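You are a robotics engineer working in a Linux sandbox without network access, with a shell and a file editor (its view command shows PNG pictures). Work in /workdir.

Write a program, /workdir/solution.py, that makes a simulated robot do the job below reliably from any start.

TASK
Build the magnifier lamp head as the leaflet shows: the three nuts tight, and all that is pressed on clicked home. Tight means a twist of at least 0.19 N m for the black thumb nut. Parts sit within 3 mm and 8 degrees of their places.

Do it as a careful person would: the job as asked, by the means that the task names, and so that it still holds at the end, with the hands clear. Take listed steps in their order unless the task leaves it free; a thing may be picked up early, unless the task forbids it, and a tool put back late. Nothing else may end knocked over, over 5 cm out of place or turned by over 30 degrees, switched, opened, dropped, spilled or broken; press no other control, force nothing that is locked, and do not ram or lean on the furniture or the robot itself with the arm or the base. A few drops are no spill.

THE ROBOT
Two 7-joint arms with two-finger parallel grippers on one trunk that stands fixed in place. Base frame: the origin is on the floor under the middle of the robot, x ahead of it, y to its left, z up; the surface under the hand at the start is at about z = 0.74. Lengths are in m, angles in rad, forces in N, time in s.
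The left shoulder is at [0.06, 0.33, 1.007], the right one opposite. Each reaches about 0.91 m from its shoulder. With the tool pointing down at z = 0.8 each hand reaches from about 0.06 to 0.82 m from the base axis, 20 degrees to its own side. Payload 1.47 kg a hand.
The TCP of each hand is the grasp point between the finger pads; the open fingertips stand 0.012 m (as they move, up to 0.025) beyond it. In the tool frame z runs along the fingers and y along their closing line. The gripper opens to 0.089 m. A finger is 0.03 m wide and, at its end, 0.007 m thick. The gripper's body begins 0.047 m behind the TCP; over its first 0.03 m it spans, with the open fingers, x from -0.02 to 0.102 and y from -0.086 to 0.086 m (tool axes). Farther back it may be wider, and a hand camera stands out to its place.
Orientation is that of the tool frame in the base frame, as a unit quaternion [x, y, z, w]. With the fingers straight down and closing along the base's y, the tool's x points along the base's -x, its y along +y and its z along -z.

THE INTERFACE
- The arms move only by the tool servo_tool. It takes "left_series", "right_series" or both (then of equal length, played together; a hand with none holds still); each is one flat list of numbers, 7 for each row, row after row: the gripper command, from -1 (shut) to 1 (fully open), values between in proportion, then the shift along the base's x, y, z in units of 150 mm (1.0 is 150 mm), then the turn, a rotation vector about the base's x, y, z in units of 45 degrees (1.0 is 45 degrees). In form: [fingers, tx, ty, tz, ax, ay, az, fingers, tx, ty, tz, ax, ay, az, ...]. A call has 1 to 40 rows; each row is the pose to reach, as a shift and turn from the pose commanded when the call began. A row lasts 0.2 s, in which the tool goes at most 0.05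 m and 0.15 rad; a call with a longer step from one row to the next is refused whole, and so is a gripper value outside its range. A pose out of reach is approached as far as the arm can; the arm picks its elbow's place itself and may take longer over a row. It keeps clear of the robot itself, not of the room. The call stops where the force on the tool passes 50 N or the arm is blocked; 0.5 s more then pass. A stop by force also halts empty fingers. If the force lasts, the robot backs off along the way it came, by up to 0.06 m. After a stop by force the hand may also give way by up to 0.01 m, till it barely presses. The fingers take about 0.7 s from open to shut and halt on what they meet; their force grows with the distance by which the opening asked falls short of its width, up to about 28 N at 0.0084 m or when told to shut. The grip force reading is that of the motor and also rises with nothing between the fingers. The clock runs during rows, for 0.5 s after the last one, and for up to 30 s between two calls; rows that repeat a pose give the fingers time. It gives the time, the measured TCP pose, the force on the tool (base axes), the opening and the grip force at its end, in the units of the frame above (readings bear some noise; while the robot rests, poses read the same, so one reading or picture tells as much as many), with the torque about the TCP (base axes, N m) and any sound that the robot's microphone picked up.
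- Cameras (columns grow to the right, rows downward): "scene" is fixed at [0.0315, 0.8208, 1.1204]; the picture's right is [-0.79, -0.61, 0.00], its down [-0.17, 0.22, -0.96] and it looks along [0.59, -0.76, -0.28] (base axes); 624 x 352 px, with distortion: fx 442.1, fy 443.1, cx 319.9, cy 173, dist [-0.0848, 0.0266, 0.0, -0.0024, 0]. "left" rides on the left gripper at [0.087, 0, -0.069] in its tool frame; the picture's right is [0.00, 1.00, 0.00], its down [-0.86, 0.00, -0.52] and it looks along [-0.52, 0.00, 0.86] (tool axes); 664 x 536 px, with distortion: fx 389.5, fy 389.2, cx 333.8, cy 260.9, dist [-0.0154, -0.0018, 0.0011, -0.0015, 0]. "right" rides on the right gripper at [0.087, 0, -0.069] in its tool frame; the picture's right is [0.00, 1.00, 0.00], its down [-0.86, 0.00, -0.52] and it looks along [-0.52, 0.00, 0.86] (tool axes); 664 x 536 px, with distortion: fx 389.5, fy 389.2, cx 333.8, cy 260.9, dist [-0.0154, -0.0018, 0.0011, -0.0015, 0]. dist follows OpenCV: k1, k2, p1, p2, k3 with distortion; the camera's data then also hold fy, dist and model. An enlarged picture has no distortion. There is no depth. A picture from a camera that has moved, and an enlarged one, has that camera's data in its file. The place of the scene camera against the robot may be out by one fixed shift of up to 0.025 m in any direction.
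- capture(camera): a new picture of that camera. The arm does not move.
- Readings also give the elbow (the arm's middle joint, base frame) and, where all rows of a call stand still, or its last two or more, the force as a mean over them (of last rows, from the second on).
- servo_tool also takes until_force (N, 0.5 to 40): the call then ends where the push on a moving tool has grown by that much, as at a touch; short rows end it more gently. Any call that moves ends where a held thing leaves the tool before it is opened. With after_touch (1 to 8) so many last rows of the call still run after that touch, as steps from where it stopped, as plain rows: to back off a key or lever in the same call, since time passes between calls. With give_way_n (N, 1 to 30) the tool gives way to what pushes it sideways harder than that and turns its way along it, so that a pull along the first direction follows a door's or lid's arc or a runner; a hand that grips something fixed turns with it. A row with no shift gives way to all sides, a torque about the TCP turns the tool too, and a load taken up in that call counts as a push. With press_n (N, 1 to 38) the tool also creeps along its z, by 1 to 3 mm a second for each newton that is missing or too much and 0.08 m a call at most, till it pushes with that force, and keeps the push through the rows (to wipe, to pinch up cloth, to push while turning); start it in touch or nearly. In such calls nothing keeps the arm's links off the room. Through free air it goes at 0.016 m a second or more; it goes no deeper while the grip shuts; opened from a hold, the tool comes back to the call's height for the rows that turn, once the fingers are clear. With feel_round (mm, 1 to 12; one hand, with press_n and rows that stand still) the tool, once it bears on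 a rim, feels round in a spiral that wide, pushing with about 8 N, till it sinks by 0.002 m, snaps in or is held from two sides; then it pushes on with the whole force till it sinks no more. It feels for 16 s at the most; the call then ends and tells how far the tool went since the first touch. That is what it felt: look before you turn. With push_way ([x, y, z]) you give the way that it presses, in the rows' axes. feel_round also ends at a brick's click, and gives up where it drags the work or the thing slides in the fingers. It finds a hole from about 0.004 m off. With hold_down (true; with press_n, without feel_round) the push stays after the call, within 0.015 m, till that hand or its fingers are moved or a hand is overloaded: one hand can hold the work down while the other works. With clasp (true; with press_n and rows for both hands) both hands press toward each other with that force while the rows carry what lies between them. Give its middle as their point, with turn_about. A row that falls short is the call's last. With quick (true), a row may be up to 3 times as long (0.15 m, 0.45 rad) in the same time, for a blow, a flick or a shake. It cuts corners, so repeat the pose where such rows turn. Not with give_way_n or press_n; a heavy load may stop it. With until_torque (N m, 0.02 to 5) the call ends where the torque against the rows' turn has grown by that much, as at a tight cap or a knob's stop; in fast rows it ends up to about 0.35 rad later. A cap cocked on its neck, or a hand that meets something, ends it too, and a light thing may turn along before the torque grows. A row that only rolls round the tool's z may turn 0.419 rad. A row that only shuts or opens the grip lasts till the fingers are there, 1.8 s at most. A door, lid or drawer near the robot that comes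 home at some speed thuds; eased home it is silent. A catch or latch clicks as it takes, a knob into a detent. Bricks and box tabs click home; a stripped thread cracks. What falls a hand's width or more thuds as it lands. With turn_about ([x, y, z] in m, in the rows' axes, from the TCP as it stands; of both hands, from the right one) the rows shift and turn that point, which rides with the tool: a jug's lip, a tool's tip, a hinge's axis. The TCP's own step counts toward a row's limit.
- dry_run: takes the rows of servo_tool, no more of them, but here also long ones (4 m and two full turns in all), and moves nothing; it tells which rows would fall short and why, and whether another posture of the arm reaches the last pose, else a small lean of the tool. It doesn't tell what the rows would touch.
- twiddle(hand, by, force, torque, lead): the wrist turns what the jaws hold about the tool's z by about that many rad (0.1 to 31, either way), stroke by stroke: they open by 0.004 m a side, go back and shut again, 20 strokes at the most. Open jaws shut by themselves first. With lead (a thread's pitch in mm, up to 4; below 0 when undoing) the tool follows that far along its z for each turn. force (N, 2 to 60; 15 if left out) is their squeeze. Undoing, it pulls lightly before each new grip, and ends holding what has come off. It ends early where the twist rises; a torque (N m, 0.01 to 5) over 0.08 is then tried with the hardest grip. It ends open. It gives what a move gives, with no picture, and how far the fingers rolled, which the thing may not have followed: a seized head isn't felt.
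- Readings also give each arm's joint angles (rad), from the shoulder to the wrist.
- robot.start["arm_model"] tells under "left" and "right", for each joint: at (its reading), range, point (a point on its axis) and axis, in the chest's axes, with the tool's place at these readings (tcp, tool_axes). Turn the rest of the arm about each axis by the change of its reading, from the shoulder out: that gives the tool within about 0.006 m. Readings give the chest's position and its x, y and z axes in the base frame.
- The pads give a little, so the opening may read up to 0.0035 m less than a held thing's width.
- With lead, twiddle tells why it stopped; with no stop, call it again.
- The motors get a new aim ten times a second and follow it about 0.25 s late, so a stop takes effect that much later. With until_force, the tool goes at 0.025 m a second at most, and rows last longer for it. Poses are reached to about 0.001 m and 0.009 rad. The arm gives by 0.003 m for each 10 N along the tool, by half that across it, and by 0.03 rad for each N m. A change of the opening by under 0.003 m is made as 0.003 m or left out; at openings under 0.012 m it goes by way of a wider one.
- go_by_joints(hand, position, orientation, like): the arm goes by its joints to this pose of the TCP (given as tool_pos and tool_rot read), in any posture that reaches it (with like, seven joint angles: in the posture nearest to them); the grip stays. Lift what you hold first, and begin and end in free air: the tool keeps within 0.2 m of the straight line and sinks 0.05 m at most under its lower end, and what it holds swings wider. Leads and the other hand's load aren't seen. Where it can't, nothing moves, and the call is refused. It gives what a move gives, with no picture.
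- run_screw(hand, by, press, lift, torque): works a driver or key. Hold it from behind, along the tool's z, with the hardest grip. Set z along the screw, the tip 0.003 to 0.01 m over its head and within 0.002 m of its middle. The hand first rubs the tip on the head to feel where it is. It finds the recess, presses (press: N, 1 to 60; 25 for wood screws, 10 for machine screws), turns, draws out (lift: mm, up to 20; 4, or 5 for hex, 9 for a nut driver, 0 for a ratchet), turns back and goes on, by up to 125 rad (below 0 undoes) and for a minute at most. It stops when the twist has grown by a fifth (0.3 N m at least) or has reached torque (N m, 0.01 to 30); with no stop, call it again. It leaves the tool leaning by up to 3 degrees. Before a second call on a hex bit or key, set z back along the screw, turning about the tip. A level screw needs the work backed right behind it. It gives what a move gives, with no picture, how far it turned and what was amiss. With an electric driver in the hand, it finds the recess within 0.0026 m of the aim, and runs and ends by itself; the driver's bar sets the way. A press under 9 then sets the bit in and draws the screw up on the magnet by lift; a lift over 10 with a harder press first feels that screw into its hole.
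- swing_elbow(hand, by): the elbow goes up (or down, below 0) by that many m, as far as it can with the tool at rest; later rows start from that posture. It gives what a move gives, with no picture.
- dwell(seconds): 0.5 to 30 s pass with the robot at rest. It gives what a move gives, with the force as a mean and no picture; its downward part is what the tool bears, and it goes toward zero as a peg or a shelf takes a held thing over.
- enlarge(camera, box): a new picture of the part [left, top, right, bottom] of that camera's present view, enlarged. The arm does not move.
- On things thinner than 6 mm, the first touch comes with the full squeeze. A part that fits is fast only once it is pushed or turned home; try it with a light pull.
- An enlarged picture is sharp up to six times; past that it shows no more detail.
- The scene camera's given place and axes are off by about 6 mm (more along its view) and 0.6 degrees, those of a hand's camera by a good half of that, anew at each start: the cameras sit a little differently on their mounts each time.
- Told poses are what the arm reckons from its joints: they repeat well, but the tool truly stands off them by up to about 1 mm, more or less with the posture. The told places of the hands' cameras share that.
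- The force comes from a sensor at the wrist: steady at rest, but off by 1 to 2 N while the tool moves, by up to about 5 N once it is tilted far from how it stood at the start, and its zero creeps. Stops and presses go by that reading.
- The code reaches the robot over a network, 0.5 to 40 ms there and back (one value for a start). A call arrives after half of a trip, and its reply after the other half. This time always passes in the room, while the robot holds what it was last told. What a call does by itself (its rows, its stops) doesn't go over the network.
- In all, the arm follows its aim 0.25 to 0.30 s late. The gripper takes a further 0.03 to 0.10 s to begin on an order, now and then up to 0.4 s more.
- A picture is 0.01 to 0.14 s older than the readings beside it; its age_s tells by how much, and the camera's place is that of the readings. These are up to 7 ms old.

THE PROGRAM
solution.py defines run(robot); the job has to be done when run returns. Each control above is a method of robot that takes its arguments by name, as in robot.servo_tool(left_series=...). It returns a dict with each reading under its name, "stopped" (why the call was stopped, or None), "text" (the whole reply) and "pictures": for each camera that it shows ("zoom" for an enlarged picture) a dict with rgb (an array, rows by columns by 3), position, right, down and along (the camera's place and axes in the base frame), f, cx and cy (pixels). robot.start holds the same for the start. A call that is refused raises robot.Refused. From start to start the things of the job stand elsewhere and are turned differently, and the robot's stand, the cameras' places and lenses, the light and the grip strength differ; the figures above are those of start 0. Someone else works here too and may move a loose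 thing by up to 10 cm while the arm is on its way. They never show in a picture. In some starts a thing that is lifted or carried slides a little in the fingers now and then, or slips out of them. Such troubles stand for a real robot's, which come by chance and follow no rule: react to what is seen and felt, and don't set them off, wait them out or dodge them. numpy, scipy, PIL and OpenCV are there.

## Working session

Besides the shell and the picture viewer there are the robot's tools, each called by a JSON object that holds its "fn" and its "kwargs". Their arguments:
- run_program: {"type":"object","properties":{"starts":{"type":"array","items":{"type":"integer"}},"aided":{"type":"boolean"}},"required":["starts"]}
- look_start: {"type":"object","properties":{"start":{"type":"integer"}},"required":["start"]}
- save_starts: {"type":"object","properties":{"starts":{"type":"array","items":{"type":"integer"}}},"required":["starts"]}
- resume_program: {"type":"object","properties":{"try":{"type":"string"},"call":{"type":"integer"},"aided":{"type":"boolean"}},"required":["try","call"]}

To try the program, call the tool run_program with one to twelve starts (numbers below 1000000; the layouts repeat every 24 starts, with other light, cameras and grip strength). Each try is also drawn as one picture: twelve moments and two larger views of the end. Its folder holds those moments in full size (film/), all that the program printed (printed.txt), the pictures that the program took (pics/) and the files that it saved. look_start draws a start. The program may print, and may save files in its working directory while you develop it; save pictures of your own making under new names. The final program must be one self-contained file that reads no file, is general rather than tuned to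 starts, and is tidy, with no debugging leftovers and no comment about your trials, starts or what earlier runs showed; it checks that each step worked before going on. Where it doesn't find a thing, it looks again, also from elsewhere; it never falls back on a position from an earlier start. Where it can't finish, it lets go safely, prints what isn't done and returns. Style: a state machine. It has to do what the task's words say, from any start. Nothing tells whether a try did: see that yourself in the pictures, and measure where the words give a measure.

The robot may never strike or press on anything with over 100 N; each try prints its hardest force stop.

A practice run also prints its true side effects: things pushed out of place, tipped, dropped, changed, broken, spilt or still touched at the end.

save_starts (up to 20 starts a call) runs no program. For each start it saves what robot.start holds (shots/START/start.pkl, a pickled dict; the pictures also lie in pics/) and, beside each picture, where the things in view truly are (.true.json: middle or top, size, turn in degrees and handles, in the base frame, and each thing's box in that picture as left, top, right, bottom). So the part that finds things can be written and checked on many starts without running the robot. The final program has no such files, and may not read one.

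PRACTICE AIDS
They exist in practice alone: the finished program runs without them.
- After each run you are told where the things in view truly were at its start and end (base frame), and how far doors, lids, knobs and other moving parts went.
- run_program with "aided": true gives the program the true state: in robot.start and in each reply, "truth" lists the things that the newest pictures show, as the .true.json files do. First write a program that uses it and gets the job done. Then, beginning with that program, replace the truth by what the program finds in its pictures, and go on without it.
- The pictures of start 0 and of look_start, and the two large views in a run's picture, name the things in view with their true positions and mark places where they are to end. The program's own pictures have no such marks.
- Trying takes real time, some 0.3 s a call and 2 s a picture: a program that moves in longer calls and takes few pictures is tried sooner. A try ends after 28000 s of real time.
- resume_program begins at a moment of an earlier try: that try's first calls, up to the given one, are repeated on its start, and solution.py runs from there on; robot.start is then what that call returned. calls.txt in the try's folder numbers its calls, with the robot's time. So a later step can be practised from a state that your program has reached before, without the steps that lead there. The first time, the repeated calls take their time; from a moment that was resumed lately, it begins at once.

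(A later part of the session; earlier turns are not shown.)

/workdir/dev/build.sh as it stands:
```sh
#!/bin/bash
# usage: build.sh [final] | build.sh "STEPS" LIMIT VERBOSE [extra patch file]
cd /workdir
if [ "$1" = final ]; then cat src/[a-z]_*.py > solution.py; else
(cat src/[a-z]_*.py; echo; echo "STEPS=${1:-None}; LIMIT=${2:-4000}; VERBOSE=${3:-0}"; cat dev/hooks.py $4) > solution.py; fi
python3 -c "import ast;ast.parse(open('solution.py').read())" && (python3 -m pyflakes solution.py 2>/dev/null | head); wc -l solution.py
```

```bash
cd /workdir; cat src/c_vision.py
```

```text
# ---------------------------------------------------------------------------------------------
# Pictures, and fitting shapes to them
# ---------------------------------------------------------------------------------------------

def tip_length(gap):
    """How far the fingertips stand beyond the TCP at this opening."""
    return np.sqrt(0.055 ** 2 - (gap / 2 - 0.00895) ** 2) - 0.03004


def fingers(gap):
    half, tip = gap / 2 / MM, tip_length(gap) / MM
    return Shape([block for side in (1, -1) for block in (
        Block((-16, side * half, tip - 39), (16, side * (half + 7), tip)),
        Block((-8, side * (half + 7), tip - 39), (8, side * (half + 13), tip - 8)),
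        Block((-18, side * max(half - 16, 0), -47), (18, side * (half + 32), tip - 39)))])


def camera_pose(picture):
    axes = np.transpose([picture["right"], picture["down"], picture["along"]])
    return Pose(picture["position"], Rotation.from_matrix(axes).as_matrix())


@dataclass
class Camera:
    """A hand's camera: its told mount, the correction to that, and its white balance."""
    mount: Pose
    correction: Pose = field(default_factory=Pose)
    balance: object = 1.0


class View:
    """One picture of a hand's camera, with the camera's corrected pose.

    The camera's place is reckoned from the tool's, so that the two share their errors.
    """

    def __init__(self, picture, camera, tool, gap):
        self.rgb, self.balance, self.tool, self.gap = picture["rgb"], camera.balance, tool, gap
        self.f, self.c = picture["f"], np.array([picture["cx"], picture["cy"]])
        axes = camera_pose(picture).R
        self.told = Pose(tool.p + axes @ camera.mount.R.T @ camera.mount.p, axes)
        self.camera = self.told @ camera.correction

    def tone(self):
        return cv2.GaussianBlur(np.sqrt(self.rgb.astype(np.float32) + 4), (0, 0), 0.7)

    def hsv(self):
        smooth = cv2.GaussianBlur((self.rgb * self.balance / 255).astype(np.float32), (0, 0), 1)
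        return cv2.cvtColor(smooth, cv2.COLOR_RGB2HSV)

    def painted(self, paint):
        """1 for the pixels of this colour."""
        hue, saturation, value = cv2.split(self.hsv)
        brightness = value / np.percentile(value[::4, ::4], 60)
        return ((abs(wrap(hue - paint.hue, 360)) < paint.spread)
                & (paint.saturation[0] <= saturation) & (saturation <= paint.saturation[1])
                & (paint.brightness[0] <= brightness) & (brightness <= paint.brightness[1])
                ).astype(np.float32)

    def project(self, points):
        local = (points - self.camera.p) @ self.camera.R
        return local[..., :2] / np.maximum(local[..., 2:], 1e-3) * self.f + self.c

    def depth(self, points):
        return (points - self.camera.p) @ self.camera.R[:, 2]

    def rays(self, pixels):
        flat = (np.asarray(pixels, float) - self.c) / self.f
        return np.concatenate([flat, np.ones_like(flat[..., :1])], axis=-1) @ self.camera.R.T

    def planes(self, pixels, normals):
        """The normals of the planes through the camera and lines in the picture."""
        offset = -(normals * (pixels - self.c)).sum(axis=-1, keepdims=True) / self.f
        planes = np.concatenate([normals, offset], axis=-1) @ self.camera.R.T
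        return planes / np.linalg.norm(planes, axis=-1, keepdims=True)

    def shows(self, points, cover=()):
        """Which points are in the frame and hidden by neither the fingers nor the cover."""
        pixels = self.project(points)
        shown = np.all((pixels > 4) & (pixels < np.array(self.rgb.shape[1::-1]) - 5), axis=1)
        for shape, pose in [(fingers(self.gap), self.tool), *cover]:
            inward = pose.inverse()
            shown &= ~shape.hides(inward @ points, inward @ self.camera.p)
        return shown

    def unobstructed(self):
        """1 for the pixels that look past the fingers."""
        height, width = self.rgb.shape[:2]
        pixels = np.stack(np.meshgrid(np.arange(2, width, 4), np.arange(2, height, 4)), axis=-1)
        shown = self.shows(self.camera.p + 0.3 * self.rays(pixels.reshape(-1, 2)))
        mask = cv2.erode(shown.reshape(pixels.shape[:2]).astype(np.float32), np.ones((5, 5)))
        return cv2.resize(mask, (width, height), interpolation=cv2.INTER_NEAREST)

    def sample(self, image, pixels):
        pixels = pixels.astype(np.float32)
        return cv2.remap(image, pixels[..., 0], pixels[..., 1], cv2.INTER_LINEAR)


def outline(view, points, count=48):
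    """Rows of a point and its tangent, spread evenly round the outline of a convex hull."""
    pixels = view.project(points)
    order = cv2.convexHull(pixels.astype(np.float32), returnPoints=False)[:, 0]
    order = np.append(order, order[0])
    run = np.concatenate([[0], np.cumsum(np.linalg.norm(np.diff(pixels[order], axis=0), axis=1))])
    stations = (np.arange(count) + 0.5) / count * run[-1]
    side = np.searchsorted(run, stations) - 1
    a, b = points[order[side]], points[order[side + 1]]
    share = (stations - run[side]) / (run[side + 1] - run[side])
    return np.hstack([a + share[:, None] * (b - a),
                      (b - a) / np.linalg.norm(b - a, axis=1, keepdims=True)])


def trace(view, shape, pose, window, cover=()):
    """Seeks the picture's edges within a window of the shape's visible ones.

    Gives the shape's points, the planes through the camera in which their edges were seen,
    and for each whether an edge was seen at all.
    """
    edges = np.hstack([pose @ shape.edges[:, :3], shape.edges[:, 3:] @ pose.R.T])
    eye = pose.inverse() @ view.camera.p
    grazed = np.abs(eye[2] - shape.edges[:, 2]) < np.sin(10 * DEG) * np.linalg.norm(eye)
    edges = edges[~grazed & ~shape.hides(shape.edges[:, :3], eye)]
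    if shape.hull is not None:
        edges = np.vstack([edges, outline(view, pose @ shape.hull)])
    edges = edges[view.shows(edges[:, :3], cover)]
    if not len(edges):
        return np.zeros((0, 3)), np.zeros((0, 3)), np.zeros(0, bool)
    points = edges[:, :3]
    pixels = view.project(points)
    along = view.project(points + 1e-4 * edges[:, 3:]) - pixels
    along /= np.linalg.norm(along, axis=1, keepdims=True) + 1e-12
    normals = along[:, ::-1] * (1, -1)
    spacing = np.maximum(window * view.f / view.depth(points), 1.5) / 10
    offsets = spacing[:, None] * np.arange(-11, 12)
    middle = pixels[:, None] + offsets[..., None] * normals[:, None]
    reach = np.maximum(spacing, 0.8)[:, None, None] * normals[:, None]
    change = sum(view.sample(view.tone, middle + reach + aside * along[:, None])
                 - view.sample(view.tone, middle - reach + aside * along[:, None])
                 for aside in (-1.5, 0, 1.5))
    strength = np.linalg.norm(change, axis=2) / 3
    before, at, after = strength[:, :-2], strength[:, 1:-1], strength[:, 2:]
    merit = np.sqrt(at) * ((at >= before) & (at >= after) & (at > 0.3))
    best = (merit * np.exp(-0.5 * (np.arange(-10, 11) / 7) ** 2)).argmax(axis=1)
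    pick = np.arange(len(points)), best
    fraction = 0.5 * (before - after)[pick] / np.minimum((before - 2 * at + after)[pick], -1e-6)
    found = pixels + (spacing * (best - 10 + np.clip(fraction, -1, 1)))[:, None] * normals
    return points, view.planes(found, normals), merit[pick] > 0


@dataclass
class Fit:
    pose: Pose
    matched: int
    visible: int

    @property
    def share(self):
        return self.matched / max(self.visible, 1)

    @property
    def merit(self):
        return self.matched - 0.5 * self.visible


def best_of(fits):
    return max(fits, key=lambda result: result.merit, default=None)


def fit(views, shape, pose, freedom, windows, cover=(), axes=np.eye(3)):
    """Moves the shape until its edges lie on those of the pictures.

    freedom says how far it may be from the given pose, in mm along and in degrees about the
    given axes; windows are the widths in mm within which edges are sought, round after round.
    """
    freedom = np.multiply(freedom, [MM] * 3 + [DEG] * 3)
    both = np.kron(np.eye(2), axes)
    stiffness = both @ np.diag(1 / np.square(freedom)) @ both.T
    moved = np.zeros(6)
    for window in np.multiply(windows, MM):
        traces = [trace(view, shape, pose, window, cover) for view in views]
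        points, planes, seen = (np.concatenate(column) for column in zip(*traces))
        eyes = np.repeat([view.camera.p for view in views], [len(t[0]) for t in traces], axis=0)
        misses = (planes * (points - eyes)).sum(axis=1)
        slopes = np.hstack([planes, np.cross(points - pose.p, planes)])
        step = np.zeros(6)
        for _ in range(4):
            scale = 0.3 * window
            weights = seen / (1 + ((misses + slopes @ step) / scale) ** 2) ** 2 / (3 * scale) ** 2
            step = -np.linalg.solve(slopes.T * weights @ slopes + stiffness,
                                    slopes.T * weights @ misses + stiffness @ moved)
        pose, moved = pose.nudged(step), moved + step
    return Fit(pose, int((seen & (np.abs(misses + slopes @ step) < 0.5 * window)).sum()), len(seen))


def calibrate(views, pose, cover):
    """How a camera truly sits on its mount, from views all round the housing at this pose.

    Gives the correction to the camera's told pose and the housing's pose, or None.
    """
    sights = []
    for view in views:
        result = find_housing([view], pose, cover, loose=True)
        if result:
            moved = [(shape, result.pose @ pose.inverse() @ at) for shape, at in cover]
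            points, planes, seen = trace(view, HOUSING, result.pose, 0.8 * MM, moved)
            sights.append((view.told, result.pose.inverse() @ points[seen],
                           planes[seen] @ view.camera.R))
    if len(sights) < len(views) - 1:
        return None

    def unpack(x):
        return Pose(x[:3], turn(x[3:6])), pose.nudged(np.array([x[6], x[7], 0, 0, 0, x[8]]))

    def misses(x):
        correction, housing = unpack(x)
        sways = x[9:].reshape(-1, 3)
        rows = [(planes * ((told.shifted(sway) @ correction).inverse() @ housing @ points))
                .sum(axis=1) / (0.3 * MM) for (told, points, planes), sway in zip(sights, sways)]
        return np.concatenate([*rows, x[:3] / (5 * MM), x[3:6] / (0.5 * DEG), x[9:] / (0.4 * MM)])

    solution = least_squares(misses, np.zeros(9 + 3 * len(sights)), x_scale=1e-3)
    return unpack(least_squares(misses, solution.x, x_scale=1e-3, loss="soft_l1").x)


class Chart:
    """A level grid over a stretch of the bench, onto which pictures are laid."""

    CELL = 1.5 * MM

    def __init__(self, low, high):
        self.low = np.array(low[:2], float)
        self.x, self.y = np.meshgrid(*(np.arange(a, b, self.CELL) for a, b in zip(low, high)))

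    def points(self, z):
        return np.stack([self.x, self.y, np.full_like(self.x, z)], axis=-1)

    def blend(self, views, z, images):
        """The mean over the views of an image of each, as it falls on the plane at z."""
        total, count = 0.0, 0.0
        for view, image in zip(views, images):
            pixels = view.project(self.points(z))
            shown = view.sample(view.unobstructed, pixels)
            total, count = total + view.sample(image, pixels) * shown, count + shown
        return total / np.maximum(count, 1)

    def grain(self, views, z):
        """Edges at the height z, as complex numbers whose angle is twice that of the edge."""
        total, count = 0.0, 0.0
        for view in views:
            pixels = view.project(self.points(z))
            shown = cv2.erode(view.sample(view.unobstructed, pixels), np.ones((3, 3)))
            tone = view.sample(view.tone, pixels)
            slope = cv2.Sobel(tone, cv2.CV_32F, 1, 0) + 1j * cv2.Sobel(tone, cv2.CV_32F, 0, 1)
            tensor = (slope ** 2).sum(axis=2)
            total, count = total - shown * tensor / (np.abs(tensor) + 8), count + shown
        return total / np.maximum(count, 1)

    def peaks(self, score, least, spacing, most=6):
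        score = np.where(score >= cv2.dilate(score, np.ones((7, 7))), score, -np.inf)
        for _ in range(most):
            index = np.unravel_index(score.argmax(), score.shape)
            if score[index] < least:
                return
            yield np.array([self.x[index], self.y[index]]), index
            score[np.hypot(self.x - self.x[index], self.y - self.y[index]) < spacing] = -np.inf

    def search(self, views, shape, z, yaws=(0.0,)):
        """Poses standing at z where the pictures show the shape's topmost edges, best first."""
        edges = shape.crest
        grain = self.grain(views, z + edges[0, 2])
        half = int(np.linalg.norm(edges[:, :2], axis=1).max() / self.CELL) + 4
        scores = []
        for yaw in yaws:
            cells = np.round((level(yaw=yaw) @ edges[:, :3])[:, :2] / self.CELL).astype(int) + half
            stencil = np.zeros((2 * half + 1,) * 2, complex)
            np.add.at(stencil, (cells[:, 1], cells[:, 0]),
                      np.exp(2j * (np.arctan2(edges[:, 4], edges[:, 3]) + yaw)) / len(edges))
            scores.append(sum(cv2.filter2D(part(grain).astype(np.float32), -1, part(stencil),
                                           borderType=cv2.BORDER_CONSTANT)
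                              for part in (np.real, np.imag)))
        return [level((*place, z), yaws[np.array(scores)[(slice(None), *index)].argmax()])
                for place, index in self.peaks(np.max(scores, axis=0), 0.15, 0.03)]

    def search_askew(self, views, shape, yaws):
        """The same for a shape that may lean on other things: two poses for each attitude.

        It goes in finer steps where there are few places and yaws to try.
        """
        stride, rings = (1, 9) if len(yaws) * self.x.size < 50000 else (2, 3)
        edges, layer, (rows, columns) = shape.crest[::3 - stride], 2.5 * MM * stride, self.x.shape
        steepest = 27 * MM / np.linalg.norm(edges[:, :2], axis=1).max()
        pad, lifts, spread = int(shape.radius / self.CELL) + 12, 16 // stride + 1, 16 // stride
        grains = np.array([np.pad(self.grain(views, MAT_Z + z), pad)
                           for z in np.arange(0, 0.13, layer)], np.complex64)
        leans = [0 * UP] + [steepest * ring / rings * heading(i * np.pi / 3 / ring)
                            for ring in range(1, rings + 1) for i in range(6 * ring)]
        found = []
        for R in (turn(lean) @ turn(UP * yaw) for lean, yaw in itertools.product(leans, yaws)):
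            foot = (shape.points @ R[2]).min()
            cells = (edges[:, :3] @ R.T - UP * foot) / (self.CELL, self.CELL, layer) + (pad, pad, 0)
            ways = np.exp(-2j * azimuth(R @ edges[:, 3:].T)).astype(np.complex64)
            score = sum((grains[k:k + lifts, j:j + rows:stride, i:i + columns:stride] * way).real
                        for (i, j, k), way in zip(np.round(cells).astype(int), ways))
            for _ in range(2):
                k, j, i = np.unravel_index(score.argmax(), score.shape)
                place = self.low + np.multiply((i, j), stride * self.CELL)
                found.append((score[k, j, i], Pose((*place, MAT_Z + k * layer - foot), R)))
                score[:, max(j - spread, 0):j + spread, max(i - spread, 0):i + spread] = -np.inf
        return [pose for _, pose in sorted(found, key=lambda pair: -pair[0])]


def find_housing(views, near, cover=(), loose=False, radius=0.02):
    """The housing's fit within a radius of this pose; cover is what sits in it there.

    A loose fit allows for a camera that is not calibrated yet.
    """
    freedom = (10, 10, 10, 1, 1, 12) if loose else (10, 10, 1.5, 0.2, 0.2, 12)
    chart = Chart(near.p[:2] - radius - 0.105, near.p[:2] + radius + 0.105)
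    heights = MAT_Z + MM * np.array([0, -4, 4, -8, 8] if loose else [0, -2, 2])
    centres = [chart.search(views, HOUSING, z)[:2] for z in heights]
    centres = filter(None, itertools.chain(*itertools.zip_longest(*centres)))
    fits = []
    for swing, centre in itertools.product((0, 5, -5, 10, -10, 16, -16, 22, -22), centres):
        pose = level(centre.p, near.yaw + swing * DEG)
        moved = [(shape, pose @ near.inverse() @ at) for shape, at in cover]
        fits.append(fit(views, HOUSING, pose, freedom, (5, 4, 3, 2, 1.5, 1, 0.8, 0.8), moved))
        if fits[-1].share > 0.66:
            break
    best = best_of(fits)
    return best if best and best.share > 0.55 and best.matched > 100 else None


def blob(view, paint, centre, radius):
    """The border pixels of the patch of this colour that lies in a ball about the centre."""
    middle, reach = view.project(centre), view.f * radius / view.depth(centre)
    disc = cv2.circle(np.zeros(view.rgb.shape[:2], np.uint8), middle.astype(int), int(reach), 1, -1)
    brush = cv2.getStructuringElement(cv2.MORPH_ELLIPSE, (2 * int(reach / 22) + 1,) * 2)
    mask = cv2.morphologyEx(disc * view.painted(paint).astype(np.uint8), cv2.MORPH_CLOSE, brush)
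    mask = cv2.morphologyEx(mask, cv2.MORPH_OPEN, brush)
    borders = cv2.findContours(mask, cv2.RETR_EXTERNAL, cv2.CHAIN_APPROX_SIMPLE)[0]
    border = max(borders, key=lambda b: cv2.contourArea(cv2.convexHull(b)), default=None)
    if border is None or cv2.contourArea(cv2.convexHull(border)) < 0.25 * reach ** 2:
        return None
    return border[:, 0].astype(float)


def all_attitudes(spins):
    """Turns that point a part's top in all directions, with each of these spins about it."""
    height = np.linspace(1, -1, 240)
    tops = [np.sqrt(1 - z * z) * heading(2.39996 * i) + z * UP for i, z in enumerate(height)]
    return np.array([turn(turn_onto(UP, top)) for top in tops])[:, None] @ spins


def candidates(views, kind, centre):
    """Poses, with their tops in different directions, that fill the coloured patch in each view."""
    shape, middle = kind.shape, kind.shape.middle
    hull = shape.hull - middle
    spins = np.arange(12 if kind.symmetry else 1) * 15 * DEG
    attitudes = all_attitudes(np.array([turn(UP * spin) for spin in spins])).reshape(-1, 3, 3)
    ways = np.array([heading(angle)[:2] for angle in np.arange(20) * np.pi / 10])
    for margin in (9 * MM, 3 * MM):
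        planes, levels = [], []
        for view in views:
            border = blob(view, kind.paint, centre, np.linalg.norm(hull, axis=1).max() + margin)
            if border is None:
                return []
            planes.append(view.planes(border[(border @ ways.T).argmax(axis=0)], ways))
            levels.append(planes[-1] @ view.camera.p)
        planes = np.concatenate(planes)
        room = np.concatenate(levels) - ((planes @ attitudes) @ hull.T).max(axis=2)
        weights = np.ones_like(room)
        for scale in np.array([4, 2, 1, 1]) * MM:
            weighted = planes.T * weights[:, None]
            centres = np.linalg.solve(weighted @ planes + 1e-6 * np.eye(3),
                                      weighted @ room[..., None])[..., 0]
            weights = 1 / (1 + ((room - centres @ planes.T) / scale) ** 2)
        order = np.argsort(-weights.sum(axis=1))
        centre = centres[order[0]]
    poses = []
    while len(order):
        R = attitudes[order[0]]
        poses.append(Pose(centres[order[0]] - R @ middle, R))
        order = order[attitudes[order, :, 2] @ R[:, 2] < np.cos(22 * DEG)]
    return poses


def recognise_small(views, kind, centre, cover):
    """The fit of a small part near this point, in whatever attitude it lies.

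    A shadow may pass for its colour and mislead the first guesses, so more follow a poor fit.
    """
    def fitted(poses, windows=(2, 1.5, 1, 0.7, 0.7)):
        return sorted((fit(views, kind.shape, pose, (5, 5, 5, 17, 17, 17), windows, cover)
                       for pose in poses), key=lambda result: -result.merit)

    turns = [turn((angle * DEG, 0, 0)) for angle in (0, 180, *[90, -90] * bool(kind.symmetry))]
    pivots = [kind.shape.middle + UP * rise * MM for rise in (0, 2)]
    steps = np.array(list(itertools.product((-2, 0, 2), (-2, 0, 2), (-2, 0, 2)))) * MM
    open_views = [view for view in views if view.shows(centre[None], cover)[0]]
    guesses, fits = candidates(open_views if len(open_views) > 1 else views, kind, centre), []
    for batch in (guesses[:14], guesses[14:]):
        rough = fitted(batch)
        fits += fitted((result.pose @ Pose(pivot - R @ pivot, R) for result in rough[:2]
                        for R in turns for pivot in pivots), (3, 2, 1.5, 1, 0.7, 0.7))
        for result in [best_of(fits), *rough[:4]]:
            if result and best_of(fits).share < 0.8:
                fits += fitted(map(result.pose.shifted, steps))
        if not fits or best_of(fits).share >= 0.8:
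            break
    return best_of(fits)


def fit_held(view, kind, expected):
    """The fit of a held part.  A ring shows enough to be found where it has slid in the pads."""
    still = fit([view], kind.shape, expected, (1, 0.5, 1, 1, 4, 1), (1.5, 1, 0.7, 0.7),
                axes=view.tool.R)
    if still.share > 0.75 or not isinstance(kind.body, Ring):
        return still
    (_, across, down), pad = view.tool.R.T, view.tool @ (UP * 0.015)
    fits = []
    for x, z, angle in itertools.product((0, -2, 2, -4, 4, -6, 6), (0, -3, 3, 6), (0, -8, 8)):
        pose = expected.shifted(-pad) @ level(yaw=x / kind.body.radius)
        pose = Pose(pad + down * z * MM, turn(across * angle * DEG)) @ pose
        fits.append(fit([view], kind.shape, pose, (4,) * 6, (2, 1.5, 1, 0.7, 0.7)))
    return best_of([still, *(result for result in fits if result.share > 0.8)])


def paint_share(views, kind, pose):
    """How much of the part's top has the part's colour in the pictures, were it at this pose."""
    points = pose @ kind.shape.solids[0].lid()
    samples = np.concatenate([view.sample(view.painted(kind.paint), view.project(points)[None])[0]
                              [view.shows(points)] for view in views])
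    return samples.mean() if len(samples) else 0.0


def recognise_large(views, kind, chart, cover, enough, allowed=lambda pose: True):
    """The best fit on the chart of a large part that has its colour.

    It is sought flat on the mat, and askew if that does not give a fit with enough of a share.
    """
    yaws = np.arange(36 if kind.symmetry == 2 else 1) * 5 * DEG
    spins = np.arange(12 if kind.symmetry == 3 else 1) * 10 * DEG

    def fitted(pose):
        return fit(views, kind.shape, pose, (7, 7, 6, 7, 7, 10), (6, 5, 4, 3, 2, 1.5, 1, 0.8, 0.8),
                   cover)

    def best_from(poses):
        poses = (pose for pose in poses if allowed(pose) and paint_share(views, kind, pose) > 0.2)
        fits = [result for result in map(fitted, itertools.islice(poses, 24))
                if paint_share(views, kind, result.pose) > 0.5]
        return best_of(fitted(result.pose @ level(yaw=spin)) for spin in spins
                       for result in sorted(fits, key=lambda result: -result.merit)[:2])

    flat = best_from(chart.search(views, kind.shape, MAT_Z, yaws))
    if flat and flat.share > enough:
        return flat
    askew = best_from(chart.search_askew(views, kind.shape, yaws[::2]))
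    return best_of(filter(None, [flat, askew]))
```

```bash
cd /workdir; cp -r src src_bak_1030; dev/build.sh final; md5sum solution.py; awk 'length>100' solution.py | wc -l; grep -n "open(\|pickle\|truth\|TODO\|debug" solution.py
```

```text
2639 solution.py
59aafb68c37e141da35e9b247187c049  solution.py
0
2158:    def reopen(self):
```

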